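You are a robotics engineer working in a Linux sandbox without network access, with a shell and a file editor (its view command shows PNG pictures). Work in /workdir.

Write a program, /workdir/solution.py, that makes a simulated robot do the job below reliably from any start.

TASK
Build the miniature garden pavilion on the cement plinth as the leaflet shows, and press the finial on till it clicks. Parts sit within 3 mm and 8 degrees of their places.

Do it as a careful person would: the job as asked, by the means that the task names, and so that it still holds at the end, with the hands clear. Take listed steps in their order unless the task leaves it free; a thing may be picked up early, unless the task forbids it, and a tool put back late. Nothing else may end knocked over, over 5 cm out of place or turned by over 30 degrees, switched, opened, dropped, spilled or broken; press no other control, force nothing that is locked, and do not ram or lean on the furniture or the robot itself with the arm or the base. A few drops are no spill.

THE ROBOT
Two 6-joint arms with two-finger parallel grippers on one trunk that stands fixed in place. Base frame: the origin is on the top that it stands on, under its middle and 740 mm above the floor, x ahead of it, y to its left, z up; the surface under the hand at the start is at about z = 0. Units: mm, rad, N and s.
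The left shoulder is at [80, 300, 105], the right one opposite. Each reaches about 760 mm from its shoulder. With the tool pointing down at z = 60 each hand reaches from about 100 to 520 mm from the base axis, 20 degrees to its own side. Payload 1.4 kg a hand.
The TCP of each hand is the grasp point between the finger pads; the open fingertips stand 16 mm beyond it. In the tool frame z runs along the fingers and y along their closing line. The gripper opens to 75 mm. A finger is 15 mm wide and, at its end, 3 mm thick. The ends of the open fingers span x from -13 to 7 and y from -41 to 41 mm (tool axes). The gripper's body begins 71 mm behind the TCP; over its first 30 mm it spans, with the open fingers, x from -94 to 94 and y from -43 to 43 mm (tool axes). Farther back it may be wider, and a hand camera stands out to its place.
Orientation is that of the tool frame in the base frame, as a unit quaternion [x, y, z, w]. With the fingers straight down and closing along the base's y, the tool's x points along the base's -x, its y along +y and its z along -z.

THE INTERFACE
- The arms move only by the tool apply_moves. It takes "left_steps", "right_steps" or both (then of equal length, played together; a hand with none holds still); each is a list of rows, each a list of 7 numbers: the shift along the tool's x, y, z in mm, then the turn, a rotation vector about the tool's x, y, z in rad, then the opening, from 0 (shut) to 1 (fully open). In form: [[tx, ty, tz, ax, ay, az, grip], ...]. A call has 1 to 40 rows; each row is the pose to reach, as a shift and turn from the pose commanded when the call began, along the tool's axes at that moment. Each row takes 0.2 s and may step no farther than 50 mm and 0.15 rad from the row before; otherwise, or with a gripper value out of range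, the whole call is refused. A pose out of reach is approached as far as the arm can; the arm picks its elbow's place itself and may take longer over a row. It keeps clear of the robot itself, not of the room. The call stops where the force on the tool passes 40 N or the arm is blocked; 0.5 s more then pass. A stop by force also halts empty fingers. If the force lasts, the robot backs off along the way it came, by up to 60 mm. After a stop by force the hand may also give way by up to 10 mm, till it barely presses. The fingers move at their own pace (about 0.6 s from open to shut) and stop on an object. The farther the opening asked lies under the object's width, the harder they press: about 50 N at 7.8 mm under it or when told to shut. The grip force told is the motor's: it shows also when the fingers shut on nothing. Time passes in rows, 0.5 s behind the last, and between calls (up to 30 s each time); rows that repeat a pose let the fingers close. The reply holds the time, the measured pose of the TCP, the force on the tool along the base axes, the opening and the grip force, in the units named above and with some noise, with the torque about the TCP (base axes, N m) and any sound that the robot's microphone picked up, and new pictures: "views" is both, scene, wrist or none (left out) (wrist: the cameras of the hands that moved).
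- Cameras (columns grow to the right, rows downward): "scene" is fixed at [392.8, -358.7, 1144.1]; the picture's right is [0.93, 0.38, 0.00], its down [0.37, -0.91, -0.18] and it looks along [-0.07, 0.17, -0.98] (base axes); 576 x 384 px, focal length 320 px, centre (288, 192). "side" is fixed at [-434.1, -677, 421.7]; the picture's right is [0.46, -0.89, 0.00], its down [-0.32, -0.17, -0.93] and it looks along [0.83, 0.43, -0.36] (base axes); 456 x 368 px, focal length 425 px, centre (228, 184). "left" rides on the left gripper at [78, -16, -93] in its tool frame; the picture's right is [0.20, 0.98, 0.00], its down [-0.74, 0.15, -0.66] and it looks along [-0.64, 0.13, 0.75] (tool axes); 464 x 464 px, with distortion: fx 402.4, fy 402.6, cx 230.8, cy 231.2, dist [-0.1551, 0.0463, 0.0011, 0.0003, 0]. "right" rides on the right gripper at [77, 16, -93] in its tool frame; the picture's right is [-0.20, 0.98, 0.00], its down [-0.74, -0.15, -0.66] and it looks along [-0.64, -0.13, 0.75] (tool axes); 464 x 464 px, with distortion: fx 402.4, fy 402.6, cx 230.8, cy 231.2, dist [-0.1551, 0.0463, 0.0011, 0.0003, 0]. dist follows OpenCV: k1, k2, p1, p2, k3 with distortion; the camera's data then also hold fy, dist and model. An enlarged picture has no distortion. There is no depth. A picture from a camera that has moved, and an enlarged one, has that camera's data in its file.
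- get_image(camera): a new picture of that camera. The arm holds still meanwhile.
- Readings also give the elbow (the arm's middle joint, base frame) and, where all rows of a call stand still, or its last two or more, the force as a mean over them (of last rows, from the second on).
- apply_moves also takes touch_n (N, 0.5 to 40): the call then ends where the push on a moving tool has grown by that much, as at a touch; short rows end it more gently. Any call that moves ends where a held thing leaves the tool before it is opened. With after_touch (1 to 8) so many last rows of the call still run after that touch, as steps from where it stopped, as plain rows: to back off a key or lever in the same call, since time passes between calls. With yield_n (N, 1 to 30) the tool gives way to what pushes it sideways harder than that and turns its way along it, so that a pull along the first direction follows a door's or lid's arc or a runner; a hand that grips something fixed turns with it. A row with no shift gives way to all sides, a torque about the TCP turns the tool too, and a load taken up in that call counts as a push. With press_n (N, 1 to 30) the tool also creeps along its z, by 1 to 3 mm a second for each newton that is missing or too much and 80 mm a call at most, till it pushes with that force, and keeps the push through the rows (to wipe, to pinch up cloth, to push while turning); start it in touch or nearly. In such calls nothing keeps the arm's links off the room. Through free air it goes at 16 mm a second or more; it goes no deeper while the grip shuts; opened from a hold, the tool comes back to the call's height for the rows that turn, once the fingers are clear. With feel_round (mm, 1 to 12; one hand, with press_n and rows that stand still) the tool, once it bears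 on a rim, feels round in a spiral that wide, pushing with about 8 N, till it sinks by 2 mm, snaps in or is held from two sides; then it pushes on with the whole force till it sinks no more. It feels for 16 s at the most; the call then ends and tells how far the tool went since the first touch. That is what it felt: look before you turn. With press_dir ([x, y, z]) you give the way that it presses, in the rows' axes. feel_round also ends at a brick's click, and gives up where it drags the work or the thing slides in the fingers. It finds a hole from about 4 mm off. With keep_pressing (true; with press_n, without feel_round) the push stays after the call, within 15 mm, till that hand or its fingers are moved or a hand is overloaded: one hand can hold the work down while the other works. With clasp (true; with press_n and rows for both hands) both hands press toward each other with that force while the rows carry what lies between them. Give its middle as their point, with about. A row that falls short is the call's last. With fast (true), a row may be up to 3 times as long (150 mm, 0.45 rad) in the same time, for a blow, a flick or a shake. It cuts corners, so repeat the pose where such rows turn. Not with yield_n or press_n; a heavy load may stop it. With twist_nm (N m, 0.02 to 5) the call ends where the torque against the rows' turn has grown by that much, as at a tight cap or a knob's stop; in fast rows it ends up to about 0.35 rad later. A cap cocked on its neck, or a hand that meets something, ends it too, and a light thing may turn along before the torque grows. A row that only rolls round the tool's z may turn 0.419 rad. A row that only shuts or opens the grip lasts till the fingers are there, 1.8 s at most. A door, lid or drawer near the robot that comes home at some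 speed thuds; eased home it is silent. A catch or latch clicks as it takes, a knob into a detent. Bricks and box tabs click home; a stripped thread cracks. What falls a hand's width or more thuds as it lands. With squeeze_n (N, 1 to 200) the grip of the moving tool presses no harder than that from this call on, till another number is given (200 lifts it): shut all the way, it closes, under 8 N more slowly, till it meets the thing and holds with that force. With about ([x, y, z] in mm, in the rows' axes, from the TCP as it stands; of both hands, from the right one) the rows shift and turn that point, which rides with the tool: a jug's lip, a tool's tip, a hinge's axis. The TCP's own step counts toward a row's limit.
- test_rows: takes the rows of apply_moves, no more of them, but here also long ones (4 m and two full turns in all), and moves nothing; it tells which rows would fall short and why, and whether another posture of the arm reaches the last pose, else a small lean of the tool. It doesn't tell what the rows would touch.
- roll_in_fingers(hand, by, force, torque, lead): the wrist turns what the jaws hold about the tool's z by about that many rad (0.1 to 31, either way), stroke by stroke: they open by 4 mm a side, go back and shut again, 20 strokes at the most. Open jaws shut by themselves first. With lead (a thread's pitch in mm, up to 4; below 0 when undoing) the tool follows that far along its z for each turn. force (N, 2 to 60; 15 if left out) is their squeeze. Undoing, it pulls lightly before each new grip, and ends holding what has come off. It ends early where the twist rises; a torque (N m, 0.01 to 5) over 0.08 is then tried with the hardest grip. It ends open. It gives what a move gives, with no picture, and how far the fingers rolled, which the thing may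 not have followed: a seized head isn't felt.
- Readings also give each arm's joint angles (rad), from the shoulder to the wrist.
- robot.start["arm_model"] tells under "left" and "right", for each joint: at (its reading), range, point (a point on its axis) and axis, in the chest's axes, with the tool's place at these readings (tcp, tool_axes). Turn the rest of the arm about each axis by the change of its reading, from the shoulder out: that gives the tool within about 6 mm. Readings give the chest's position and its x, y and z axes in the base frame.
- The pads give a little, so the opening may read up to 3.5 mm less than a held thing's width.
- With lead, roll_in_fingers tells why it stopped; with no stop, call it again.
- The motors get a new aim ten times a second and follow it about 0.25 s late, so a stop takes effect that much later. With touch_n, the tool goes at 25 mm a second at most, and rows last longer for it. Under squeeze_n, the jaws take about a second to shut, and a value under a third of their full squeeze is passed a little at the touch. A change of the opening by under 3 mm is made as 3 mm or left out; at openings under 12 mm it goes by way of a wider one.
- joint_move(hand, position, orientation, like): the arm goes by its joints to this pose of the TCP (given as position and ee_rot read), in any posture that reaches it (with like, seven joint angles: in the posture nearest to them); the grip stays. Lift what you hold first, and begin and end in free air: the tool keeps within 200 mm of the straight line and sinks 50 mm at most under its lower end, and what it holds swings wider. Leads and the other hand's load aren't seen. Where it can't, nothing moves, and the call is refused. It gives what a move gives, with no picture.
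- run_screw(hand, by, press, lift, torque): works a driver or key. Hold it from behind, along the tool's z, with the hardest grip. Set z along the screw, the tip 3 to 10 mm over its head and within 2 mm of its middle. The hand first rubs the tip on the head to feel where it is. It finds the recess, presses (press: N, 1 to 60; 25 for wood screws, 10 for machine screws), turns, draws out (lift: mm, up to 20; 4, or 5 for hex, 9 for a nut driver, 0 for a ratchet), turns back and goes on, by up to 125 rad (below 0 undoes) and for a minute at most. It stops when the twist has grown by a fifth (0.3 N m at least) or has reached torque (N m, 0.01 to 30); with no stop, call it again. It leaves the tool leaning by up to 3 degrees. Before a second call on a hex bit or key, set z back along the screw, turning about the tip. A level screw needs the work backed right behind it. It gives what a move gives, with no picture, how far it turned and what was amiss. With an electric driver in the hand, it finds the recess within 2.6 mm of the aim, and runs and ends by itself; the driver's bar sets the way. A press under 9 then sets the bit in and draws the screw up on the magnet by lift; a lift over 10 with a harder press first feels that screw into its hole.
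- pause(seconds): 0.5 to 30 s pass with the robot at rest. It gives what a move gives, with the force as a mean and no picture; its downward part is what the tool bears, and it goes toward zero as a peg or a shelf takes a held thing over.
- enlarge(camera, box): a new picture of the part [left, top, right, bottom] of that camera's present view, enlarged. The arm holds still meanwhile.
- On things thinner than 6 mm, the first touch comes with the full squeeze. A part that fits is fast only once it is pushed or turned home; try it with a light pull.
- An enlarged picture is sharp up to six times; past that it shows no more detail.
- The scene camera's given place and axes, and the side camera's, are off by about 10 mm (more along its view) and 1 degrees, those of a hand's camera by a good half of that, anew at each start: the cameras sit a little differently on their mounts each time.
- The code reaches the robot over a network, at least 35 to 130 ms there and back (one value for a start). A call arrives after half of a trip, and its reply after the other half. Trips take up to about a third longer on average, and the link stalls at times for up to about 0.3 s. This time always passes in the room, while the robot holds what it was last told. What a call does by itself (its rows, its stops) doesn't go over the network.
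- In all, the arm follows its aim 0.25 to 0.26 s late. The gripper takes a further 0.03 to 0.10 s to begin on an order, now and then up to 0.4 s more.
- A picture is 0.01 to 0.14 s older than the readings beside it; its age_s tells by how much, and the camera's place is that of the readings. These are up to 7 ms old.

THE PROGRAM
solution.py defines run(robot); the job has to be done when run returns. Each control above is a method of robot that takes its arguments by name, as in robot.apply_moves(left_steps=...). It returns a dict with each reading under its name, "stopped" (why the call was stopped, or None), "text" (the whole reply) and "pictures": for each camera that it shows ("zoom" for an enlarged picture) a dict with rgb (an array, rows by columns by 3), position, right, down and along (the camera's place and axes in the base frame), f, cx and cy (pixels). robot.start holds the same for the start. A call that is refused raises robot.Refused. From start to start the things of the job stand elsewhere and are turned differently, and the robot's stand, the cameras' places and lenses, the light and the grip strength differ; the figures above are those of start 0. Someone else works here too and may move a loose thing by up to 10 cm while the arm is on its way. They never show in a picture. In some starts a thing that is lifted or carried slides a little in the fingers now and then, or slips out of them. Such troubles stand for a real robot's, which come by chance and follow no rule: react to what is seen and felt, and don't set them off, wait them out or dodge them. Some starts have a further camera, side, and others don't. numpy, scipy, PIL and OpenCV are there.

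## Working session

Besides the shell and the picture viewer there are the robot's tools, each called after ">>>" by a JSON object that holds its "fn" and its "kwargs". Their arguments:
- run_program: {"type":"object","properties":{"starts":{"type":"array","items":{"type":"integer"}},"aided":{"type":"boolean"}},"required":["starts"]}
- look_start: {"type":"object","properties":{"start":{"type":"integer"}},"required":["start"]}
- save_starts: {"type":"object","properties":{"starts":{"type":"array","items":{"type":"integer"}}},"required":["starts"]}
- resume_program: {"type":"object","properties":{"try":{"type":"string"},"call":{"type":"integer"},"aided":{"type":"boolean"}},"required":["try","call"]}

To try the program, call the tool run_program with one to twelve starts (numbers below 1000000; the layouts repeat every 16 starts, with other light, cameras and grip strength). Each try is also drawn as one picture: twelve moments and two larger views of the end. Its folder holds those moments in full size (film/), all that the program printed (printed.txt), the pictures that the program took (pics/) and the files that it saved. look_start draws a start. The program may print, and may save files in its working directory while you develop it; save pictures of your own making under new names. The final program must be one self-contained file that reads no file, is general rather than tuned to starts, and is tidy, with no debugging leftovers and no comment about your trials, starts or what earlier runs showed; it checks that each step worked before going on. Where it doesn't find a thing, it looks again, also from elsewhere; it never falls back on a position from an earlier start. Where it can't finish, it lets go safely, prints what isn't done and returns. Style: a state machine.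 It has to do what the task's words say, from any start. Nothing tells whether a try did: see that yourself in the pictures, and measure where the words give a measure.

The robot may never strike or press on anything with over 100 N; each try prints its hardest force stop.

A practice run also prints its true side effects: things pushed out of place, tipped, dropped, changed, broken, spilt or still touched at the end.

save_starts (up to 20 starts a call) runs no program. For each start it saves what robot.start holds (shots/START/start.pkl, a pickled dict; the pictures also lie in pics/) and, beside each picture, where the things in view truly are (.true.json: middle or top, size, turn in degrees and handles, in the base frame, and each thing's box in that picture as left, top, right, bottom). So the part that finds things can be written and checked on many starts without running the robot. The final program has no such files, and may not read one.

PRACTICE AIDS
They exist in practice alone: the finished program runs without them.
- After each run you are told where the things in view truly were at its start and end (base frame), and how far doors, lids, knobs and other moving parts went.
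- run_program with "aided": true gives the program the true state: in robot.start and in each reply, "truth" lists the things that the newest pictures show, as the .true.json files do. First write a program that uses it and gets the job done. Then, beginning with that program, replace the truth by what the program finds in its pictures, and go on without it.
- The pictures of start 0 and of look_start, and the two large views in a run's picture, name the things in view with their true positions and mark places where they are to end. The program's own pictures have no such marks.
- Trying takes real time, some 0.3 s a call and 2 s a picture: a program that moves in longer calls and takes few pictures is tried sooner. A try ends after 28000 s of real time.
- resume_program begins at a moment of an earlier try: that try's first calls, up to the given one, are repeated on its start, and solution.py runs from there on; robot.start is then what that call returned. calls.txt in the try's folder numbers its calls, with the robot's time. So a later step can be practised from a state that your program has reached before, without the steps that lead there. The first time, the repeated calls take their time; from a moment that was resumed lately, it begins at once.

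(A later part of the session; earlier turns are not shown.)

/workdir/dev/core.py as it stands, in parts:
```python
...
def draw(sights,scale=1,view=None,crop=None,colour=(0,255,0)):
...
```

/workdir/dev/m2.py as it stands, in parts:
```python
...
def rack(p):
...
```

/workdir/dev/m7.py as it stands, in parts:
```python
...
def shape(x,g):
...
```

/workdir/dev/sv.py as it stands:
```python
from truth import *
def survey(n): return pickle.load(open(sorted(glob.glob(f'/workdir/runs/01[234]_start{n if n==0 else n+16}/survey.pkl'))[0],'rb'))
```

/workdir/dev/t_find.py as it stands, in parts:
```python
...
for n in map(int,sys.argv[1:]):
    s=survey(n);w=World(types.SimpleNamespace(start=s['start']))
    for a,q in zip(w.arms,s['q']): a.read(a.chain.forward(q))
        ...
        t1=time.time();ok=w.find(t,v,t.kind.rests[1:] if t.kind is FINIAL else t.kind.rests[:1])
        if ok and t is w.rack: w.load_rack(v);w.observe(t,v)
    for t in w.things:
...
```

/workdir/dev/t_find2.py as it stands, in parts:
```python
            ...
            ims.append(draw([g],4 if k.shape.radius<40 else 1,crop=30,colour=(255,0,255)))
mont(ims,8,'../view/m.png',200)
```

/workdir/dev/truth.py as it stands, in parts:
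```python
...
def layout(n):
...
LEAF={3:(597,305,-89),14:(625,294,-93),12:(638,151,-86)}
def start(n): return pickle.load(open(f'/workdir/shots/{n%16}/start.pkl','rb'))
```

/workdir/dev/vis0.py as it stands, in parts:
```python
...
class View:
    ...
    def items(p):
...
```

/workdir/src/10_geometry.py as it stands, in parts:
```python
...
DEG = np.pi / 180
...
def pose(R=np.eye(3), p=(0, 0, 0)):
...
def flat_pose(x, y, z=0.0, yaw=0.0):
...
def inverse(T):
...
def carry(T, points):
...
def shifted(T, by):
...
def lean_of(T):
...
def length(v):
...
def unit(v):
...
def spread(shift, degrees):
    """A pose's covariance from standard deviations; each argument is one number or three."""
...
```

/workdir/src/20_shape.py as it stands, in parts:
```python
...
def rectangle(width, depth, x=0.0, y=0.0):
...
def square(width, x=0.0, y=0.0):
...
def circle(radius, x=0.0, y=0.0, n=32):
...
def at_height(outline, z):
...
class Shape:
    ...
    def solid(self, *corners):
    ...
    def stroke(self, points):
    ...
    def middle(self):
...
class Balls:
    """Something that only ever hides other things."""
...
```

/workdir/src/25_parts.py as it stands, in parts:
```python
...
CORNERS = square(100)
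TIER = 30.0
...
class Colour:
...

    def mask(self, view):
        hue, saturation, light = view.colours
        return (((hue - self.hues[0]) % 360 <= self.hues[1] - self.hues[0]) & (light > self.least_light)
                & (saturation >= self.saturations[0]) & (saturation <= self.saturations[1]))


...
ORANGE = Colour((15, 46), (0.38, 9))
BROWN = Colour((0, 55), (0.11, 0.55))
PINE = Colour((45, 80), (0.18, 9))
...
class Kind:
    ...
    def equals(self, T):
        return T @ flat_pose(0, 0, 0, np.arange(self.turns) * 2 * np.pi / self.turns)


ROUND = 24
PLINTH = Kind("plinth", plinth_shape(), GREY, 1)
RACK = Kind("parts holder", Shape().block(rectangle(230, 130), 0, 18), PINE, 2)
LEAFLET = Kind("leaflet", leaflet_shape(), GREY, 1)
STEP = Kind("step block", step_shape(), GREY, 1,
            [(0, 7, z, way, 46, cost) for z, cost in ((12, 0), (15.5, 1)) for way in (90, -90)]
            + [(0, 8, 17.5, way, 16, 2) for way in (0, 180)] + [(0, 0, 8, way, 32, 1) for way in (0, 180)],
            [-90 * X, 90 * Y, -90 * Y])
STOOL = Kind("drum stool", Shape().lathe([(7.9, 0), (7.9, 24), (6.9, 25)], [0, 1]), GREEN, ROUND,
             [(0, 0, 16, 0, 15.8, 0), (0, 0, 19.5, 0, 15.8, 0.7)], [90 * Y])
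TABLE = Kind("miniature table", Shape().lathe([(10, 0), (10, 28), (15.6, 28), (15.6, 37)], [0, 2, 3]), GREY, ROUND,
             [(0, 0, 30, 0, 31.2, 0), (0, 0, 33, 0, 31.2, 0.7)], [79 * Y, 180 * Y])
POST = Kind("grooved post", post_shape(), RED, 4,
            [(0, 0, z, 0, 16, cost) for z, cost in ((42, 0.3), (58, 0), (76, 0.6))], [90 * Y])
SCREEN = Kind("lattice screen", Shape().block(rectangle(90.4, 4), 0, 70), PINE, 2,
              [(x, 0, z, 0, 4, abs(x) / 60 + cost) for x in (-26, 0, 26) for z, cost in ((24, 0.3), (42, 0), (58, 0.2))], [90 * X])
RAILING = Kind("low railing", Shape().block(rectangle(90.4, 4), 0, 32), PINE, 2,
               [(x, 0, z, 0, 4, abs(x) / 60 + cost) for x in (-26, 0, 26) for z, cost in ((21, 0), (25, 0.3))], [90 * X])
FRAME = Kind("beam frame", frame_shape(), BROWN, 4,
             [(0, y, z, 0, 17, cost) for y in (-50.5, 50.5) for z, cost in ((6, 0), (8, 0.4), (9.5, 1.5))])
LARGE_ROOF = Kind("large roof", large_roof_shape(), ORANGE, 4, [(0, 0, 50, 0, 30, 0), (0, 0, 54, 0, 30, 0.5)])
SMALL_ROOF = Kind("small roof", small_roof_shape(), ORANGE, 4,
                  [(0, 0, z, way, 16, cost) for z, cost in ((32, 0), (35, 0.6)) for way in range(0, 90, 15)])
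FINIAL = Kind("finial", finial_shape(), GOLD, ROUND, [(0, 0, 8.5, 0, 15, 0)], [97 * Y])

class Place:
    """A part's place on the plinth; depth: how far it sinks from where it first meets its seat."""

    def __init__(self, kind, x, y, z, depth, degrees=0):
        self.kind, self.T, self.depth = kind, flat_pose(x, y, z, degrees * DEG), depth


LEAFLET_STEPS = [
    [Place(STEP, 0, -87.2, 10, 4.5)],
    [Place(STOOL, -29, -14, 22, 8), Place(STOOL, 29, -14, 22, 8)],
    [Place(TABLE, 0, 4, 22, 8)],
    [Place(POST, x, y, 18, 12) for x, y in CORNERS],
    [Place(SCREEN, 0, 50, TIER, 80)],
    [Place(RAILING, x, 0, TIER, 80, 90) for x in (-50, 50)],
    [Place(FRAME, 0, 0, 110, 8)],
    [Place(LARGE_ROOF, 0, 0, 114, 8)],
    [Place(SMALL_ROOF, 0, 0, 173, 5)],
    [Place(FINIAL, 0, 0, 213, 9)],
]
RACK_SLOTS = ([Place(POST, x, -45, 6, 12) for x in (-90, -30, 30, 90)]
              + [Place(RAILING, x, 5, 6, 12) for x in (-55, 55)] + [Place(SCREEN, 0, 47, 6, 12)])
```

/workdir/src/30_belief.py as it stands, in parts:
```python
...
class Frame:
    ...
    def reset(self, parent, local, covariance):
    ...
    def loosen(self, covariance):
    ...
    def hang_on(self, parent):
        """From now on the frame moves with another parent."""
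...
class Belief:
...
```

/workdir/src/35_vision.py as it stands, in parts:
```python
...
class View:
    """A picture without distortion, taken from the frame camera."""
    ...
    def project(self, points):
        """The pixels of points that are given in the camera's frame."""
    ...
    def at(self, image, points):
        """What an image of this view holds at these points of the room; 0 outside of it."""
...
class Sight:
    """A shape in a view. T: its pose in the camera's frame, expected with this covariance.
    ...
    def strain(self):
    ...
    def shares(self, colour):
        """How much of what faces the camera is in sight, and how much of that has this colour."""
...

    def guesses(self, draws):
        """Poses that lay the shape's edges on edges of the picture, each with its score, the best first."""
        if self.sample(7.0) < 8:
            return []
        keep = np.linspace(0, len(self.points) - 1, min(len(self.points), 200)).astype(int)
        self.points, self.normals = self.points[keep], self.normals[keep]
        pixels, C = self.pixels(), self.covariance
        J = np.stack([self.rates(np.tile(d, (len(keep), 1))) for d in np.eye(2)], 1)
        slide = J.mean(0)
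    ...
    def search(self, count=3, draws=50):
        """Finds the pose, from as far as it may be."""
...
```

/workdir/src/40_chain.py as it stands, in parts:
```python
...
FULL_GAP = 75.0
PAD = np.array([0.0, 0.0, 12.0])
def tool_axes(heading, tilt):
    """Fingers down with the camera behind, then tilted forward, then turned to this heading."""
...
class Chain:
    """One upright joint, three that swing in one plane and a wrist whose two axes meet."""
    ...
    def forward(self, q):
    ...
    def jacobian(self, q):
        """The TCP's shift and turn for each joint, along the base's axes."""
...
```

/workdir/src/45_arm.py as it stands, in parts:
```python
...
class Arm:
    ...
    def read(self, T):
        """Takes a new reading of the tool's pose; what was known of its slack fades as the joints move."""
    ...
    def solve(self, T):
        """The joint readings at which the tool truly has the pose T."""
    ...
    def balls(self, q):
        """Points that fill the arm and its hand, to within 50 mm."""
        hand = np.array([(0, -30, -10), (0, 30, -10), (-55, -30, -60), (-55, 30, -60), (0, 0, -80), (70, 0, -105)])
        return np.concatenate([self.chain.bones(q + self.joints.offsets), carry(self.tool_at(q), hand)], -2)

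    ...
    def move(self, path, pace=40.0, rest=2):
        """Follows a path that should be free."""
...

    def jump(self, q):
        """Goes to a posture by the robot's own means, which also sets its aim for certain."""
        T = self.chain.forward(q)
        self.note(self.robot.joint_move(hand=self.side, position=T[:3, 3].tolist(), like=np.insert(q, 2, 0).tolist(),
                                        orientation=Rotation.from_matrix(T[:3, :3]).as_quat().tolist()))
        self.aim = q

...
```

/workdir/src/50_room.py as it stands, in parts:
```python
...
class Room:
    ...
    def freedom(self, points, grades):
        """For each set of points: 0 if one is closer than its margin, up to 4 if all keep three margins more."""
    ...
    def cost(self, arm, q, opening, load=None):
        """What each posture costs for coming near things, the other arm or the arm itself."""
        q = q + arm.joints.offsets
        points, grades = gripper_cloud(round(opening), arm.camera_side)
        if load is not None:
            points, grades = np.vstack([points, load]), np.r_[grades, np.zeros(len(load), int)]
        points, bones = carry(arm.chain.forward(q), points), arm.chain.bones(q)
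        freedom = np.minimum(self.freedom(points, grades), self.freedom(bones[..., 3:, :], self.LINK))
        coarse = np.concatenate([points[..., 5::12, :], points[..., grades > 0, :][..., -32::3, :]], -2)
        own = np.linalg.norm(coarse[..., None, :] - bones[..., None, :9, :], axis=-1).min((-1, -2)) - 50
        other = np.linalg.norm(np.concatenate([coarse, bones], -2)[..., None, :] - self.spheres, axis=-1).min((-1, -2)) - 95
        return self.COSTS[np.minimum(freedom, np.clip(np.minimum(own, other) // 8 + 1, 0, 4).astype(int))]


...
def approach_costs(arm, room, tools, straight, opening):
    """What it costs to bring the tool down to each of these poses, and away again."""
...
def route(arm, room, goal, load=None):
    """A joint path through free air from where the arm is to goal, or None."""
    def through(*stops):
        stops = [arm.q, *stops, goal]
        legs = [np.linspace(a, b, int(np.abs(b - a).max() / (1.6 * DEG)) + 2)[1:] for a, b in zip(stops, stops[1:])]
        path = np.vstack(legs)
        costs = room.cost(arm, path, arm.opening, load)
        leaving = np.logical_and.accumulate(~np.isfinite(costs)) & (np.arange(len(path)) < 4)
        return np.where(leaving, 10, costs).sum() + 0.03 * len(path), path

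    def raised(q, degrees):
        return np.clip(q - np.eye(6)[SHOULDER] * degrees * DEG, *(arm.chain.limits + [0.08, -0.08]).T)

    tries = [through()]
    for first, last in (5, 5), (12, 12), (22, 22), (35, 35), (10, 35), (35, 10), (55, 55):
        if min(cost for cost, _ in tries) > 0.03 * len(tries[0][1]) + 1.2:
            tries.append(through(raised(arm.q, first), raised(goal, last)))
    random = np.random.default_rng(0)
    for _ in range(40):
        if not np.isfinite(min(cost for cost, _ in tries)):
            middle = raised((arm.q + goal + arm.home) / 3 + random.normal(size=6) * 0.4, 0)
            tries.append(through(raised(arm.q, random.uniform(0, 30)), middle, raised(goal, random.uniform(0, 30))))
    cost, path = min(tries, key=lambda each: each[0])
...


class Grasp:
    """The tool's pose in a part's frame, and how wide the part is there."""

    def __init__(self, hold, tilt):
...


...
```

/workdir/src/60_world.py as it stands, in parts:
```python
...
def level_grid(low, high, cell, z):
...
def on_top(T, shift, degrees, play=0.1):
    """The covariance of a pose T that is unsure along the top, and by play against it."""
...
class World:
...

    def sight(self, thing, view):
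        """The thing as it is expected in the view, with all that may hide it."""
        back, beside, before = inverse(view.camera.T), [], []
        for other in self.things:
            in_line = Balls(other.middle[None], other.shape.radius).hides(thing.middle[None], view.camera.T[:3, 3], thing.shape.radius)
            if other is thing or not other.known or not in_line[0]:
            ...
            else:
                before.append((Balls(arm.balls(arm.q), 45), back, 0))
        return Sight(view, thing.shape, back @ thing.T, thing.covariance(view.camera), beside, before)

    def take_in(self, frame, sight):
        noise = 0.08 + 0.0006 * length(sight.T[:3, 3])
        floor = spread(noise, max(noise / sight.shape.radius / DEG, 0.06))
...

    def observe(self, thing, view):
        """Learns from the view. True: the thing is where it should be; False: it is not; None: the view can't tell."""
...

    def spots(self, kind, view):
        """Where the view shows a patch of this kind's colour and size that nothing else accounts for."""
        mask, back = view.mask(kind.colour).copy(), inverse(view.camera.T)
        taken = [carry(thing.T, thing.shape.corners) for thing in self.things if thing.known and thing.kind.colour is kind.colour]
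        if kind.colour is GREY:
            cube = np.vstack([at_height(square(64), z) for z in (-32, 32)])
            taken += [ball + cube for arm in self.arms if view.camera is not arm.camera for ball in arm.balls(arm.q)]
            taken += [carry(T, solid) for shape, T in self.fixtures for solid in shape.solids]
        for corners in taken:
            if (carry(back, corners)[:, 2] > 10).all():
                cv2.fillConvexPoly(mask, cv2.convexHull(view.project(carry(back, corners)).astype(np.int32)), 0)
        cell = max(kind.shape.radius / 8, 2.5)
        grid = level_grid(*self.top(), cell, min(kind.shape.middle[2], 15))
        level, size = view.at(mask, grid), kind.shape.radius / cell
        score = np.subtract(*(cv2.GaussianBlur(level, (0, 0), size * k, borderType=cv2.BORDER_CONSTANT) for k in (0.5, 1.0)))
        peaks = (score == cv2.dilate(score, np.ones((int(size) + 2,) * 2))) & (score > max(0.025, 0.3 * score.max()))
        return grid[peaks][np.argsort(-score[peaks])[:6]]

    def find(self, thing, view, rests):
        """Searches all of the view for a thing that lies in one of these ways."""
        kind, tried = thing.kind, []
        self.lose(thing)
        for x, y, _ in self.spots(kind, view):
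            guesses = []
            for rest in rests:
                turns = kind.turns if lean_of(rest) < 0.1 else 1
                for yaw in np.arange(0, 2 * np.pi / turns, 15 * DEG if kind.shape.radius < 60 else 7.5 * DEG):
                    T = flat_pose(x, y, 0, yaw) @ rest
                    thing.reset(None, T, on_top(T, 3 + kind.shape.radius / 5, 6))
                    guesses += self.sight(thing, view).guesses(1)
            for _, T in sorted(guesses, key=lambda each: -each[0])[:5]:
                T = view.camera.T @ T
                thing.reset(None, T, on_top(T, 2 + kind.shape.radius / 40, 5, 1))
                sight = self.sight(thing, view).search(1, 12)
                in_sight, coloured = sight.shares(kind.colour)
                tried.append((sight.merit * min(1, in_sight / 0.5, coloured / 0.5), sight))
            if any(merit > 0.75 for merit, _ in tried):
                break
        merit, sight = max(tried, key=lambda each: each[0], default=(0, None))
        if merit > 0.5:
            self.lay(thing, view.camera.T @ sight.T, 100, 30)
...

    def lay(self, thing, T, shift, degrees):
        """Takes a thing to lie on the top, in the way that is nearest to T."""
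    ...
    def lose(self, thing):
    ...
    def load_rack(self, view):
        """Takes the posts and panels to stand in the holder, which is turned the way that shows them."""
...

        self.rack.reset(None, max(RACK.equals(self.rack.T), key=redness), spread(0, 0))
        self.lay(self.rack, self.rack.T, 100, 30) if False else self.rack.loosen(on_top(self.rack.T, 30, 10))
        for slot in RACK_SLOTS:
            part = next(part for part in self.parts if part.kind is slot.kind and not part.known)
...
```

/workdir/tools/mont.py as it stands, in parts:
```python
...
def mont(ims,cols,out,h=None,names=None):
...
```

View /workdir/view/m.png

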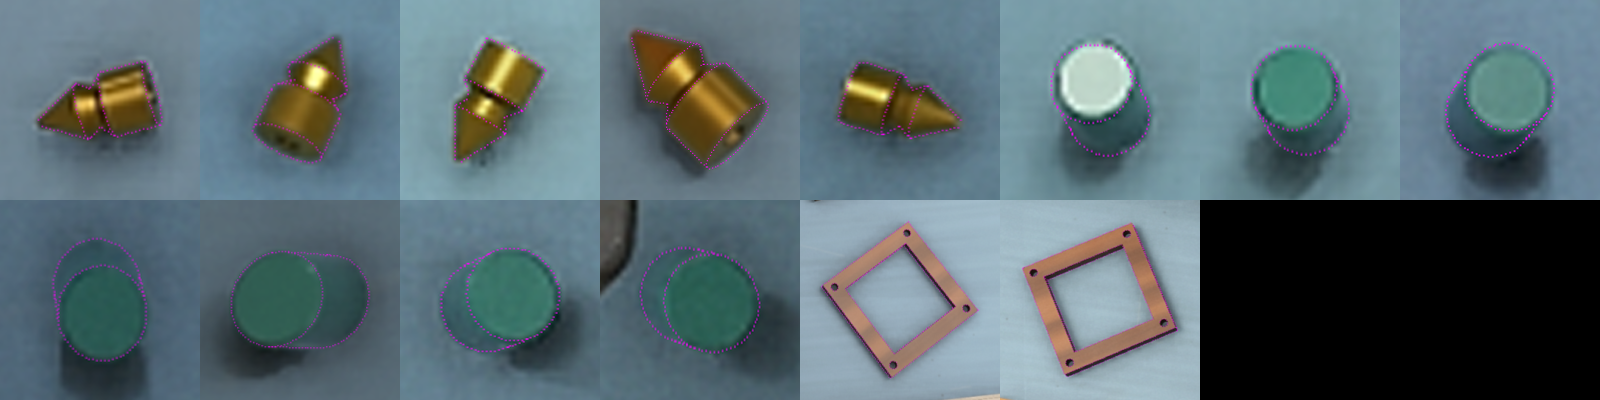

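```bash
cd /workdir && python3 - <<'E'
p='src/60_world.py';s=open(p).read()
a=s.index('    def spots(self');b=s.index('    def lay(self')
s=s[:a]+'''    def spots(self, kind, view):
        """Where the view shows a patch of this kind's colour and size that nothing else accounts for."""
        mask, back = view.mask(kind.colour).copy(), inverse(view.camera.T)
        taken = [carry(thing.T, thing.shape.corners) for thing in self.things
                 if thing.known and (thing is self.leaflet or thing.kind.colour.is_like(kind.colour))]
        taken += [carry(T, solid) for shape, T in self.fixtures for solid in shape.solids]
        cube = np.vstack([at_height(square(64), z) for z in (-32, 32)])
        taken += [ball + cube for arm in self.arms if view.camera is not arm.camera for ball in arm.balls(arm.q)]
        for corners in taken:
            if (carry(back, corners)[:, 2] > 10).all():
                outline = cv2.convexHull(view.project(carry(back, corners)).astype(np.int32))
                cv2.polylines(cv2.fillConvexPoly(mask, outline, 0), [outline], True, 0, 4)
        cell = max(kind.shape.radius / 8, 2.5)
        grid = level_grid(*(self.top() + [[30], [-30]]), cell, min(kind.shape.middle[2], 15))
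        level, size = view.at(mask, grid), kind.shape.radius / cell
        score = np.subtract(*(cv2.GaussianBlur(level, (0, 0), size * k, borderType=cv2.BORDER_CONSTANT) for k in (0.65, 1.2)))
        peaks = (score == cv2.dilate(score, np.ones((int(size) + 2,) * 2))) & (score > max(0.02, 0.3 * score.max()))
        return grid[peaks][np.argsort(-score[peaks])[:6]]

    def close_up(self, view, point, radius):
        """A sharper view of something that shows too small in the scene camera's."""
        seen = carry(inverse(view.camera.T), point)
        if view.camera is not self.scene or radius * view.f / seen[2] > 40:
            return view
        whole = self.robot.start["pictures"]["scene"]
        size = np.array(whole["rgb"].shape[1::-1])
        corner = np.clip(seen[:2] / seen[2] * whole["f"] + [whole["cx"], whole["cy"]] - size / 16, 0, size * 7 / 8)
        box = np.r_[corner, corner + size / 8].astype(int).tolist()
        return View(self.robot.enlarge(camera="scene", box=box)["pictures"]["zoom"], self.scene)

    def find(self, thing, whole, rests):
        """Searches all of a view for a thing that lies in one of these ways."""
        kind, tried = thing.kind, []
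        self.lose(thing)
        for spot in self.spots(kind, whole):
            view, guesses = self.close_up(whole, spot, kind.shape.radius), []
            for rest in rests:
                for yaw in kind.yaws(rest):
                    T = flat_pose(*spot[:2], 0, yaw) @ rest
                    thing.reset(None, T, on_top(T, 2 + kind.shape.radius / 5, 6))
                    guesses += self.sight(thing, view, False).guesses(1)
            for _, T in sorted(guesses, key=lambda each: -each[0])[:5]:
                thing.reset(None, view.camera.T @ T, on_top(view.camera.T @ T, 2 + kind.shape.radius / 40, 5, 1))
                sight = self.sight(thing, view).search(1, 12)
                in_sight, coloured = sight.shares(kind.colour)
                tried.append((sight.merit * min(1, in_sight / 0.5, coloured / 0.4, sight.apartness(kind.colour) / 0.5), sight))
            if any(merit > 0.75 for merit, _ in tried):
                break
        merit, sight = max(tried, key=lambda each: each[0], default=(0, None))
        if merit > 0.5:
            self.lay(thing, whole.camera.T @ sight.T, 100, 30)
            self.take_in(thing, sight)
        return thing.known

'''+s[b:]
s=s.replace('''    def sight(self, thing, view):
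        """The thing as it is expected in the view, with all that may hide it."""
        back, beside, before = inverse(view.camera.T), [], []
        for other in self.things:
''','''    def sight(self, thing, view, covered=True):
        """The thing as it is expected in the view, with all that may hide it."""
        back, beside, before = inverse(view.camera.T), [], []
        for other in self.things * covered:
''')
s=s.replace('''        self.rack.reset(None, max(RACK.equals(self.rack.T), key=redness), spread(0, 0))
        self.lay(self.rack, self.rack.T, 100, 30) if False else self.rack.loosen(on_top(self.rack.T, 30, 10))
''','''        T = max(RACK.equals(self.rack.T), key=redness)
        self.rack.reset(None, T, on_top(T, 20, 3))
        self.observe(self.rack, view)
''')
s=s.replace("noise = 0.08 + 0.0006 * length(sight.T[:3, 3])","noise = 0.08 + 0.0006 * length(sight.T[:3, 3]) + 4 * (frame is self.leaflet)")
open(p,'w').write(s)

p='src/25_parts.py';s=open(p).read()
s=s.replace('''    def mask(self, view):''','''    def is_like(self, other):
        return all(a[0] < b[1] and b[0] < a[1] for a, b in ((self.hues, other.hues), (self.saturations, other.saturations)))

    def mask(self, view):''')
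s=s.replace("BROWN = Colour((0, 55), (0.11, 0.55))","BROWN = Colour((0, 55), (0.11, 0.55))")
s=s.replace('''np.arange(self.turns) * 2 * np.pi / self.turns)
''','''np.arange(self.turns) * 2 * np.pi / self.turns)

    def yaws(self, rest):
        """The turns on the top that are worth trying in a search; the leaflet faces the robot."""
        first, last = (-135, -40) if self is LEAFLET else (0, 360 / self.turns if lean_of(rest) < 0.1 else 360)
        return np.arange(first, last, 15 if self.shape.radius < 60 else 7.5) * DEG
''')
open(p,'w').write(s)
p='src/35_vision.py';s=open(p).read()
s=s.replace('''    def guesses(self, draws):''','''    def apartness(self, colour):
        """How much of what lies right around the shape has another colour."""
        outline = cv2.convexHull(self.view.project(carry(self.T, self.shape.corners)).astype(np.int32))
        ring = cv2.fillConvexPoly(cv2.polylines(np.zeros(self.view.size[::-1], np.uint8), [outline], True, 1, 16), outline, 0)
        return 1 - cv2.mean(self.view.mask(colour), ring)[0]

    def guesses(self, draws):''')
open(p,'w').write(s)
E
cd dev && cat >> sv.py <<'E'
class FakeRobot:
    def __init__(s,start,m): s.start,s.m=start,m
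    def enlarge(s,camera,box):
        m=s.m;k=576/(box[2]-box[0])/3;A=np.array([[k,0,-box[0]*3*k+.5*k-.5],[0,k,-box[1]*3*k+.5*k-.5]])
        return {'pictures':{'zoom':dict(m,rgb=cv2.warpAffine(m['rgb'],A,(576,384),flags=cv2.INTER_CUBIC),f=m['f']*k,cx=(m['cx']-box[0]*3)*k,cy=(m['cy']-box[1]*3)*k)}}
E
sed -i "s/World(types.SimpleNamespace(start=s\['start'\]))/World(FakeRobot(s['start'],M[n][0]))/; s/w.load_rack(v);w.observe(t,v)/w.load_rack(v)/" t_find.py
python3 - <<'E'
from sv import *
M=pickle.load(open('mosaics.pkl','rb'))
for top in (48,51,54,57,60):
  r=[]
  for n in (3,12,14):
    m,T=M[n];b=Belief();v=View(m,Frame(b,None,T,spread(0,0)));P=[P for k,P in layout(n) if k is LEAFLET][0]
    low, high = rectangle(420, 193), rectangle(420, 2, 0, top)
    face = np.vstack([at_height(low[:2], 0), at_height(high[1::-1], 265), at_height(low[:1], 0)])
    s=Sight(v,Shape().solid(at_height(low, 0), at_height(high, 265)).stroke(face),inverse(T)@P,spread((1,1,.1),(.1,.1,.5))).search();r.append(round(s.support,2))
  print(top,r)
E
python3 t_find.py 0 1 2 3 4 5 6 7 8 9 10 11 12 13 14 15
```

```text
48 [0.51, 0.68, 0.55]
51 [0.61, 0.7, 0.65]
54 [0.65, 0.7, 0.6]
57 [0.89, 0.87, 0.87]
60 [0.83, 0.76, 0.8]
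0 ['-finial'] 7.1s [569. 193.] -107 [ -40. -830.  750.  440.]
1 ['-finial'] 8.5s [645. 275.] -91 [ -60. -640.  745.  630.]
2 ['-small roof', '-step block', '-miniature table', '-drum stool'] 6.6s [647. 157.] -89 [ -50. -820.  750.  460.]
3 ['!leaflet 11px 1deg'] 7.8s [605. 322.] -90 [ -90. -580.  703.  690.]
4 ['-large roof', '!step block 105px 29deg'] 9.0s [605. 158.] -89 [ -90. -790.  710.  480.]
5 ['-finial'] 8.8s [639. 263.] -91 [ -50. -740.  740.  520.]
6 ['-finial'] 7.0s [626. 226.] -88 [ -50. -670.  740.  530.]
7 ['-miniature table'] 7.6s [644. 223.] -90 [ -40. -720.  742.  520.]
8 ['!small roof 5px 1deg', '!miniature table 6px 1deg', '-finial', '-drum stool', '-drum stool'] 6.4s [648. 144.] -91 [ -50. -830.  748.  440.]
9 ['-large roof', '-step block', '-finial', '-drum stool'] 7.0s [625. 101.] -91 [ -40. -830.  750.  430.]
10 ['-step block', '-miniature table'] 5.4s [657. 532.] -89 [ -30. -440.  760.  830.]
11 ['!plinth 25px 90deg', '-miniature table'] 9.8s [630. 136.] -90 [ -60. -830.  740.  440.]
12 ['!leaflet 3px 1deg', '-plinth', '-miniature table', '-finial', '!drum stool 169px 3deg'] 8.4s [632. 167.] -84 [ -50. -830.  750.  440.]
13 ['-leaflet', '-finial', '!drum stool 443px 1deg'] 7.8s [315. -78.] -83 [ -40. -730.  660.  540.]
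14 ['-finial'] 7.0s [604. 284.] -91 [ -60. -760.  730.  520.]
15 ['!step block 201px 65deg', '-finial'] 7.0s [621. 132.] -88 [ -50. -830.  740.  440.]
```

```bash
cd /workdir/dev && cat > t_find3.py <<'E'
from sv import *
M=pickle.load(open('mosaics.pkl','rb'));ims=[]
for arg in sys.argv[1:]:
    n,name=arg.split(':');n=int(n);s=survey(n);w=World(FakeRobot(s['start'],M[n][0]))
    for a,q in zip(w.arms,s['q']): a.read(a.chain.forward(q))
    v=w.overview=View(M[n][0],w.scene);log=[]
    orig=Sight.apartness
    def spy(g,c):
        r=orig(g,c);log.append((g.merit*min(1,g.shares(c)[0]/.5,g.shares(c)[1]/.4,r/.5),g,g.shares(c),r));return r
    Sight.apartness=spy
    for t in w.things:
        if t.kind in(POST,SCREEN,RAILING): continue
        log.clear();ok=w.find(t,v,t.kind.rests[1:] if t.kind is FINIAL else t.kind.rests[:1])
        if ok and t is w.rack: w.load_rack(v)
        if name in t.kind.name:
            if not log: print(arg,'no spots');break
            m,g,sh,r=max(log,key=lambda e:e[0]);print(arg,round(m,2),round(g.support,2),round(g.strain,1),len(g.points),np.round(sh,2),round(r,2))
            ims.append(draw([g],2 if t.shape.radius<40 else .5,crop=50,colour=(255,0,255)));break
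    Sight.apartness=orig
mont(ims,6,'../view/m.png',240)
E
python3 t_find3.py 0:finial 1:finial 14:finial 4:step 15:step 13:leaflet
```

```text
0:finial 0.5 0.5 1.3 55 [1.   0.65] 0.99
1:finial 0.36 0.37 0.8 63 [1.   0.62] 1.0
14:finial 0.46 0.46 0.2 47 [1.   0.68] 1.0
4:step 0.53 0.61 11.4 37 [0.46 0.62] 0.53
15:step 0.51 0.56 5.5 84 [0.47 0.82] 0.58
13:leaflet 0.16 0.23 0.5 293 [1.   0.28] 0.83
```

View /workdir/view/m.png

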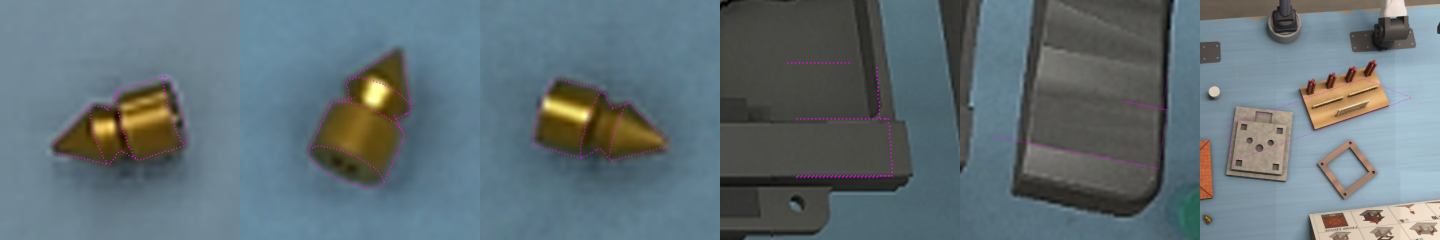

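```bash
cd /workdir && python3 - <<'E'
p='src/50_room.py';s=open(p).read()
s=s.replace("raised((arm.q + goal + arm.home) / 3","raised((arm.q + goal + arm.HOME) / 3")
s=s.replace("self.spheres, axis=-1).min((-1, -2)) - 95","self.spheres, axis=-1).min((-1, -2)) - 105")
a=s.index('class Grasp:')
s=s[:a]+'''def viewpoints(arm, room, point, nearest, farthest, count):
    """Postures, as unlike each other as may be, in which the hand's camera looks at a point from well clear of things."""
    random, mount = np.random.default_rng(int(arm.reply["t"])), arm.camera.local
    bearing = np.arctan2(*(point - arm.chain.base)[1::-1])
    R = tool_axes(bearing + random.uniform(-60, 60, 150) * DEG, random.uniform(-25, 50, 150) * DEG)
    tools = pose(R, point - R @ mount[:3, 3] - R @ mount[:3, 2] * random.uniform(nearest, farthest, (150, 1)))
    costs = approach_costs(arm, room, shifted(tools, -Z * 40), 0, FULL_GAP) + arm.chain.strain(arm.solve(tools))
    postures = arm.solve(tools[np.argsort(costs)[:min(np.isfinite(costs).sum(), 8 * count)]])
    chosen = list(postures[:1])
    while 0 < len(chosen) < count:
        chosen.append(postures[np.linalg.norm(postures[:, None] - chosen, axis=2).min(1).argmax()])
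    return chosen


class Grasp:
    """The tool's pose in a part's frame, and how wide the part is there."""

    def __init__(self, hold, tilt):
        x, y, z, way, self.width, cost = hold
        R = tool_axes(way * DEG, tilt * DEG)
        self.T, self.tilt = pose(R, np.array([x, y, z]) - R @ PAD), tilt
        self.cost = cost + (min(abs(tilt - 12), 60) / 40) ** 2


@lru_cache(maxsize=None)
def grasps_of(kind):
    return np.array([Grasp(hold, tilt) for hold in kind.holds for tilt in range(-120, 121, 10)])


def grasp_costs(arm, room, kind, T, grasps, straight, play):
    """For each of these grasps on a part at T: the cost of its best way in, and the tool's pose for that."""
    tools = kind.equals(T) @ np.array([grasp.T for grasp in grasps]).reshape(-1, 1, 4, 4)
    widths, costs = np.array([grasp.width for grasp in grasps]), np.full(tools.shape[:2], np.inf)
    for width in set(widths):
        some = (widths == width)[:, None] & (tools[..., 2, 2] < 0.3) & (np.abs(tools[..., 2, 1]) < 0.2)
        costs[some] = approach_costs(arm, room, tools[some], straight, min(width + play, FULL_GAP))
    return costs.min(1), tools[np.arange(len(tools)), costs.argmin(1)]
'''
open(p,'w').write(s)
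p='src/45_arm.py';s=open(p).read()
s=s.replace("hand = np.array([(0, -30, -10), (0, 30, -10), (-55, -30, -60), (-55, 30, -60), (0, 0, -80), (70, 0, -105)])",
"hand = np.array([(x, y, z) for x, z in ((0, -10), (-60, -65), (0, -75)) for y in (-40, 40)] + [(75, 0, -100)])")
s=s.replace('''    def jump(self, q):''','''    def run_up(self, goal):
        """Comes to a posture with all joints from the same side each time, so that their lag repeats."""
        J = self.chain.jacobian(goal)[:3]
        backs = np.array([(a, -1.3, b, c, d, 1) for a in (-0.7, 0.7) for b in (-1, 1) for c in (-1, 1) for d in (-1, 1)]) * DEG
        shifts = backs @ J.T
        back = backs[(np.linalg.norm(shifts[:, :2], axis=1) + 3 * np.maximum(7 - shifts[:, 2], 0)).argmin()]
        self.move([goal + back], 6, 0)
        self.move([goal], 3, 4)

    def jump(self, q):''')
open(p,'w').write(s)
p='src/60_world.py';s=open(p).read()
s=s.replace("Balls(arm.balls(arm.q), 45)","Balls(arm.balls(arm.q), 55)").replace("at_height(square(64), z) for z in (-32, 32)","at_height(square(76), z) for z in (-38, 38)")
s=s.replace("grid = level_grid(*(self.top() + [[30], [-30]]), cell, min(kind.shape.middle[2], 15))","grid = level_grid(*(self.top() + (0 if kind is LEAFLET else [[25], [-25]])), cell, min(kind.shape.middle[2], 15))")
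s=s.replace("(score > max(0.02, 0.3 * score.max()))","(score > max(0.015, 0.2 * score.max()))")
s=s.replace('''    def sight(self, thing''','''    def seat(self, place):
        """A place's pose in the room, going by where the parts that hold it there have come to stand."""
        holders = [part for part in self.parts if part.place and part.kind is place.on
                   and length((part.place.T - place.T)[:2, 3]) < 75]
        if not holders:
            return self.plinth.T @ place.T
        marks = [(0, 0, 90)] if place.on is POST else at_height(CORNERS, place.T[2, 3] - holders[0].place.T[2, 3])
        ideal = np.vstack([carry(part.place.T, marks) for part in holders])
        real = np.vstack([carry(part.local, marks) for part in holders])
        a, b = [(points - points.mean(0))[:, :2] @ [1, 1j] for points in (ideal, real)]
        fitted = flat_pose(*real.mean(0), np.angle(b @ a.conj())) @ flat_pose(*-ideal.mean(0))
        return self.plinth.T @ fitted @ place.T

    def sight(self, thing''')
open(p,'w').write(s)
p='src/25_parts.py';s=open(p).read()
a=s.index('class Place:')
s=s[:a]+'''class Place:
    """A part's place; depth: how far it sinks from where it first meets its seat; on: the parts that make the seat."""

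    def __init__(self, kind, x, y, z, depth, on=None, degrees=0):
        self.kind, self.T, self.depth, self.on = kind, flat_pose(x, y, z, degrees * DEG), depth, on


LEAFLET_STEPS = [
    [Place(STEP, 0, -87.2, 10, 4.5)],
    [Place(STOOL, -29, -14, 22, 8), Place(STOOL, 29, -14, 22, 8), Place(TABLE, 0, 4, 22, 8)],
    [Place(POST, x, y, 18, 12) for x, y in CORNERS],
    [Place(SCREEN, 0, 50, TIER, 80, POST)],
    [Place(RAILING, x, 0, TIER, 80, POST, 90) for x in (-50, 50)],
    [Place(FRAME, 0, 0, 110, 8, POST)],
    [Place(LARGE_ROOF, 0, 0, 114, 8, FRAME)],
    [Place(SMALL_ROOF, 0, 0, 173, 5, LARGE_ROOF)],
    [Place(FINIAL, 0, 0, 213, 9, SMALL_ROOF)],
]
RACK_SLOTS = ([Place(POST, x, -45, 6, 12) for x in (-90, -30, 30, 90)]
              + [Place(RAILING, x, 5, 6, 12) for x in (-55, 55)] + [Place(SCREEN, 0, 47, 6, 12)])
'''
open(p,'w').write(s)
E
cat > src/70_plan.py <<'E'


# ----------------------------------------------------------------------------
# Choosing the hand and the grasp that take a part to its place.
# ----------------------------------------------------------------------------

PICK_PLAY, PUT_PLAY = 22, 11


class Errand:
    """One pick and one put. pick: the tool's pose in the part's frame; put: the tool's pose in the room.
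    place: None for a stop on the table top. drop: how far the part is left to slide down by itself."""

    def __init__(self, cost, arm, part, grasp, pick, put, place=None, drop=0.0):
        self.cost, self.arm, self.part, self.grasp, self.place, self.drop = cost, arm, part, grasp, place, drop
        self.pick, self.put = inverse(part.T) @ pick, put


def lift_of(part):
    """How far a part has to be lifted straight up before it is free."""
    return 4 + (part.place.depth if part.place else 0 if part.parent is None else 12)


def pick_costs(world, arm, part):
    grasps = grasps_of(part.kind)
    costs, tools = grasp_costs(arm, world.room(arm), part.kind, part.T, grasps, lift_of(part), PICK_PLAY)
    return costs + [grasp.cost for grasp in grasps], tools


def put_costs(world, arm, place, built=()):
    """For each grasp: what it costs to put a part in this place, the tool's pose there and the drop that is left."""
    options = []
    for drop in (0, 15, 30, 45, 60) if place.depth > 50 else (0,):
        T = shifted(world.seat(place), Z * drop)
        room = world.room(arm, extra=[(place.kind.shape, T)] + [(other.kind.shape, world.seat(other)) for other in built])
        costs, tools = grasp_costs(arm, room, place.kind, T, grasps_of(place.kind), place.depth + 5 - drop, PUT_PLAY)
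        options.append((costs + drop / 20, tools, np.full(len(costs), drop)))
    best = np.argmin([costs for costs, _, _ in options], 0)
    return [np.array(each)[best, np.arange(len(best))] for each in zip(*options)]


def hardest_first(world, places):
    """The place that would be hardest to reach once the others are filled."""
    def cost(place):
        others = [other for other in places if other is not place]
        return min(np.min(put_costs(world, arm, place, others)[0] + [grasp.cost for grasp in grasps_of(place.kind)]) for arm in world.arms)

    return max(places, key=cost) if len(places) > 1 else places[0]


def plan(world, place, parts, shunned):
    """The best errand that brings one of these parts to the place, or at least nearer to it; None if there is none."""
    grasps = grasps_of(place.kind)
    puts = {arm: put_costs(world, arm, place) for arm in world.arms}
    picks = {(arm, part): pick_costs(world, arm, part) for arm in world.arms for part in parts}
    errands = []
    for (arm, part), (costs, tools) in picks.items():
        costs += [3 * shunned.count((arm, grasp)) for grasp in grasps]
        k = np.argmin(costs + puts[arm][0])
        errands.append(Errand(costs[k] + puts[arm][0][k], arm, part, grasps[k], tools[k], puts[arm][1][k], place, puts[arm][2][k]))
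    best = min(errands, key=lambda errand: errand.cost)
    if best.cost > 9:
        part = min(parts, key=lambda part: min(picks[arm, part][0].min() for arm in world.arms))
        errands += stopovers(world, part, {arm: picks[arm, part] for arm in world.arms}, puts)
    return min((errand for errand in errands if np.isfinite(errand.cost)), key=lambda errand: errand.cost, default=None)


def stopovers(world, part, picks, puts):
    """Errands that set a part down on the top where it can be taken anew, by either hand, as its place needs it."""
    kind, grasps, random = part.kind, grasps_of(part.kind), np.random.default_rng(0)
    rooms = {arm: world.room(arm, without=[part]) for arm in world.arms}
    ring = at_height(np.vstack([circle(kind.shape.radius * k + 15) for k in (0, 0.5, 1)]), 6)

    def best_grasp(T, costs, play):
        options = []
        for arm in world.arms:
            some = [k for k in np.argsort(costs[arm])[:12] if np.isfinite(costs[arm][k])]
            there, tools = grasp_costs(arm, rooms[arm], kind, T, grasps[some], 4, play)
            options += [(costs[arm][k] + cost, arm, k, tool) for k, cost, tool in zip(some, there, tools)]
        return min(options, key=lambda option: option[0], default=(np.inf,))

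    errands, onward_costs = [], {arm: puts[arm][0] + [grasp.cost for grasp in grasps] for arm in world.arms}
    for spot in random.uniform(*(world.top() + [[130], [-130]]), (500, 2)):
        rest = kind.rests[random.integers(len(kind.rests)) * (lean_of(part.T) > 0.5)]
        T = flat_pose(*spot, 0, random.uniform(0, 2 * np.pi)) @ rest
        if len(errands) < 25 and rooms[world.arms[0]].freedom(ring + [*spot, 0], 0):
            onward = best_grasp(T, onward_costs, PICK_PLAY)[0]
            cost, *way = best_grasp(T, {arm: picks[arm][0] for arm in world.arms}, PUT_PLAY) if np.isfinite(onward) else (np.inf,)
            if np.isfinite(cost):
                arm, k, tool = way
                errands.append(Errand(cost + onward + 2, arm, part, grasps[k], picks[arm][1][k], tool))
    return errands
E
cat > dev/t_plan.py <<'E'
from sv import *
M=pickle.load(open('mosaics.pkl','rb'))
LEAF.update({0:(569,193,-107),1:(645,275,-91),2:(647,157,-89),4:(605,158,-89),5:(639,263,-91),6:(626,226,-88),7:(644,223,-90),8:(648,144,-91),9:(625,101,-91),10:(657,532,-89),11:(630,136,-90),13:(663,256,-88),15:(630,140,-89)})
def world(n):
    s=survey(n);w=World(FakeRobot(s['start'],M[n][0]));w.scene.reset(None,M[n][1],spread(1,.1));w.overview=View(M[n][0],w.scene)
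    top=w.top();top[1,0]=745;w.top=lambda:top
    for a in w.arms: a.read(a.chain.forward(a.HOME))
    for k,T in layout(n):
        t=next(t for t in w.things if t.kind is k and not t.known);w.lay(t,T,1,1)
        if k in(POST,SCREEN,RAILING): t.reset(None,T,spread(1,1))
    for t in w.parts:
        if t.kind in(POST,SCREEN,RAILING): t.hang_on(w.rack)
    return w
if __name__=='__main__':
  for n in map(int,sys.argv[1:]):
    t0=time.time();w=world(n);out=[]
    for step in LEAFLET_STEPS:
        todo=list(step)
        while todo:
            pl=hardest_first(w,todo);todo.remove(pl);parts=[p for p in w.parts if p.kind is pl.kind and p.known and not p.place]
            if not parts: continue
            txt=pl.kind.name.split()[-1][:4]
            for k in range(3):
                e=plan(w,pl,parts,[])
                if e is None: txt+=':***';part=parts[0];break
                txt+=f':{e.arm.side[0]}{e.grasp.tilt}/{e.cost:.0f}'+(f'd{e.drop}' if e.drop else '');part=e.part
                if e.place: break
                w.lay(part,e.put@inverse(e.grasp.T),1,1)
            part.reset(w.plinth,pl.T,spread(1,1));part.place=pl;out.append(txt)
    print(n,' '.join(out),f'{time.time()-t0:.0f}s',flush=True)
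E
cd dev && (python3 t_plan.py 0 1 2 3 4 5 6 7 > /tmp/a.txt 2>&1 & python3 t_plan.py 8 9 10 11 12 13 14 15 > /tmp/b.txt 2>&1; wait; cat /tmp/a.txt /tmp/b.txt)
```

```text
0 bloc:r20/12:r20/7 stoo:r20/6 stoo:r30/6 tabl:r30/6 post:r40/8 post:r30/8 post:r30/8 post:r30/8 scre:*** rail:r30/7d15 rail:r20/7 fram:r30/9 roof:r40/7 roof:r40/9 fini:r60/10 18s
1 bloc:r0/7 stoo:r20/5 stoo:r40/8 tabl:r20/6 post:l20/8 post:r30/8 post:l10/8 post:l10/8 scre:l30/7 rail:l20/7 rail:r40/8 fram:l10/8 roof:r20/7 roof:r30/7 fini:r60/11 22s
2 bloc:l30/12 stoo:r30/6 stoo:r10/5 tabl:r10/6 post:r20/8 post:r20/8 post:r20/8 post:r30/8 scre:r40/8 rail:r20/6 rail:r20/6 fram:r30/9 roof:r30/7 roof:r30/7 fini:r-70/13 19s
3 bloc:r20/12:l20/7 tabl:r20/6 stoo:l40/5 stoo:l10/5 post:l20/8 post:l10/8 post:l10/8 post:l10/8 scre:l30/7 rail:l20/6 rail:l20/7 fram:l0/7 roof:r40/7 roof:r40/8 fini:r60/10 20s
4 bloc:r-20/8 stoo:r30/5 tabl:r30/6 stoo:r30/5 post:r10/8 post:r20/8 post:r30/8 post:l20/8 scre:r30/7 rail:r20/6 rail:r20/7 fram:l30/9 roof:r30/7 roof:r30/7 fini:r60/10 20s
5 bloc:r10/7 stoo:r-20/5 stoo:r40/5 tabl:r0/6 post:l30/8 post:r20/8 post:r30/8 post:l10/9 scre:r40/8 rail:l20/6 rail:r30/8d15 fram:l20/9 roof:r20/7 roof:r40/7 fini:r60/12 19s
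6 bloc:r20/12:r20/7 stoo:r20/4 stoo:r20/6 tabl:r20/6 post:r30/8 post:l20/8 post:r30/8 post:l10/8 scre:l30/7 rail:l30/7d15 rail:l20/6 fram:l10/9 roof:r30/7 roof:r30/8 fini:r-110/22:r60/10 24s
7 bloc:l30/8 stoo:r20/5 tabl:r-10/7 stoo:r20/5 post:r30/8 post:r30/8 post:r40/8 post:l30/10 scre:r40/7 rail:r30/7d15 rail:r40/8 fram:l30/9 roof:r30/7 roof:r30/8 fini:r100/26:r60/10 21s
8 bloc:r10/7 stoo:r20/6 stoo:r10/6 tabl:r10/7 post:r20/8 post:r20/8 post:r20/8 post:r30/8 scre:r30/6 rail:r40/12 rail:r20/7 fram:r30/9 roof:r30/7 roof:r40/7 fini:r-120/23:r60/10 26s
9 bloc:r10/7 stoo:r20/6 tabl:r10/6 stoo:r20/6 post:r20/8 post:r20/8 post:r20/8 post:r20/8 scre:r20/7 rail:r20/6 rail:r20/6 fram:r0/7 roof:r30/7 roof:r30/7 fini:*** 19s
10 bloc:l20/7 stoo:l20/5 stoo:l20/5 tabl:l20/6 post:l30/8 post:l30/8 post:l20/8 post:l0/9 scre:l30/7 rail:*** rail:l40/9 fram:l30/9 roof:l30/7 roof:l30/9 fini:l90/11 17s
11 bloc:r10/7 stoo:r20/4 tabl:r10/7 stoo:r50/5 post:r30/8 post:r30/8 post:r20/8 post:r30/8 scre:r30/7 rail:*** rail:r20/8 fram:r30/9 roof:r30/7 roof:r30/8 fini:r60/10 17s
12 bloc:r10/6 tabl:r10/6 stoo:r50/6 post:r20/8 post:r20/8 post:r20/8 post:r20/8 scre:r30/6 rail:r40/8 rail:r20/6 fram:r30/9 roof:r30/7 roof:r40/7 13s
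13 bloc:r10/8 stoo:r30/6 tabl:r10/6 post:r20/8 post:l20/8 post:r30/8 post:l10/11:r20/8 scre:r40/7 rail:r20/7 rail:r30/7d15 fram:r30/9 roof:r30/7 roof:r40/7 fini:r-70/13 18s
14 bloc:r20/7 stoo:r20/4 tabl:r10/6 stoo:r20/5 post:r30/8 post:r30/8 post:r30/8 post:l-10/12:r20/8 scre:r30/7 rail:*** rail:r20/8 fram:r30/9 roof:r30/7 roof:r40/7 fini:r60/10 18s
15 bloc:r10/12:r20/7 stoo:r-10/5 stoo:r-10/5 tabl:r30/6 post:r20/8 post:r20/7 post:r20/8 post:r30/8 scre:r40/7 rail:r20/6 rail:r20/6 fram:r10/8 roof:r30/7 roof:r30/7 fini:r70/11 19s
```

```bash
cd /workdir/dev && cat > t_drag.py <<'E'
from t_plan import *
for n in map(int,sys.argv[1:]):
    w=world(n);P=w.plinth.T
    for step in LEAFLET_STEPS[:3]:
        for pl in step:
            c=[p for p in w.parts if p.kind is pl.kind and p.known and not p.place]
            if c: c[0].reset(w.plinth,pl.T,spread(1,1));c[0].place=pl
    panels=LEAFLET_STEPS[3]+LEAFLET_STEPS[4]
    picks={(a,k):np.min([pick_costs(w,a,p)[0] for p in w.parts if p.kind is k],0) for a in w.arms for k in(SCREEN,RAILING)}
    base=min((a.chain.base for a in w.arms),key=lambda b:length(b-P[:3,3]));d=unit((base-P[:3,3])*[1,1,0])
    print('layout',n,length((base-P[:3,3])[:2]).__round__())
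    for s in(0,20,40):
        row=[]
        for r in(-24,-12,0,12,24):
            w.plinth.reset(None,shifted(P@flat_pose(0,-15,0,r*DEG)@flat_pose(0,15),d*s),spread(1,1));cs=[]
            for pl in panels:
                pc={a:put_costs(w,a,pl,panels[:1] if pl is not panels[0] else ()) for a in w.arms}
                cs.append(min((picks[a,pl.kind]+pc[a][0]).min() for a in w.arms))
            row.append('/'.join(f'{c:.0f}' for c in cs))
        print('  ',s,row,flush=True)
E
(python3 t_drag.py 0 10 > /tmp/a.txt 2>&1 & python3 t_drag.py 11 14 > /tmp/b.txt 2>&1; wait; cat /tmp/a.txt /tmp/b.txt)
python3 - <<'E'
from sv import *
c=Chain(start(0),'right');print(c.points.round(1),c.wrist,c.crook/DEG)
E
```

```text
layout 0 477
   0 ['11/7/6', 'inf/7/7', 'inf/7/7', 'inf/7/7', '15/7/7']
   20 ['10/7/6', 'inf/7/6', 'inf/7/6', 'inf/6/7', '12/6/7']
   40 ['8/7/6', 'inf/6/6', 'inf/6/6', '14/6/6', '10/6/7']
layout 10 449
   0 ['6/inf/9', '6/inf/inf', '7/inf/9', '7/11/7', '7/9/7']
   20 ['6/inf/8', '6/inf/11', '7/inf/8', '7/10/7', '7/8/6']
   40 ['6/inf/7', '6/inf/9', '6/17/7', '7/9/7', '7/8/6']
layout 11 438
   0 ['7/7/8', '7/7/9', '7/8/inf', '7/11/inf', '7/9/inf']
   20 ['7/6/8', '7/7/8', '7/7/14', '7/9/inf', '7/8/inf']
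   40 ['7/6/8', '7/7/8', '7/7/12', '7/8/inf', '7/8/inf']
layout 14 435
   0 ['7/6/8', '7/7/9', '7/8/inf', '6/10/13', '6/8/10']
   20 ['7/6/8', '7/7/8', '7/7/inf', '6/10/10', '6/8/10']
   40 ['7/6/7', '7/6/8', '6/7/12', '6/8/10', '6/7/10']
[[  60.1 -300.1   64.2]
 [  80.1 -300.1  105.1]
 [  80.1 -300.1  369.1]
 [  20.  -300.1  614.1]
 [  20.  -300.1  688.2]
 [  20.  -300.1  688.2]] [-4.40671328e+01 -3.17870674e-02 -1.66244148e+02] -13.79182336635818
```

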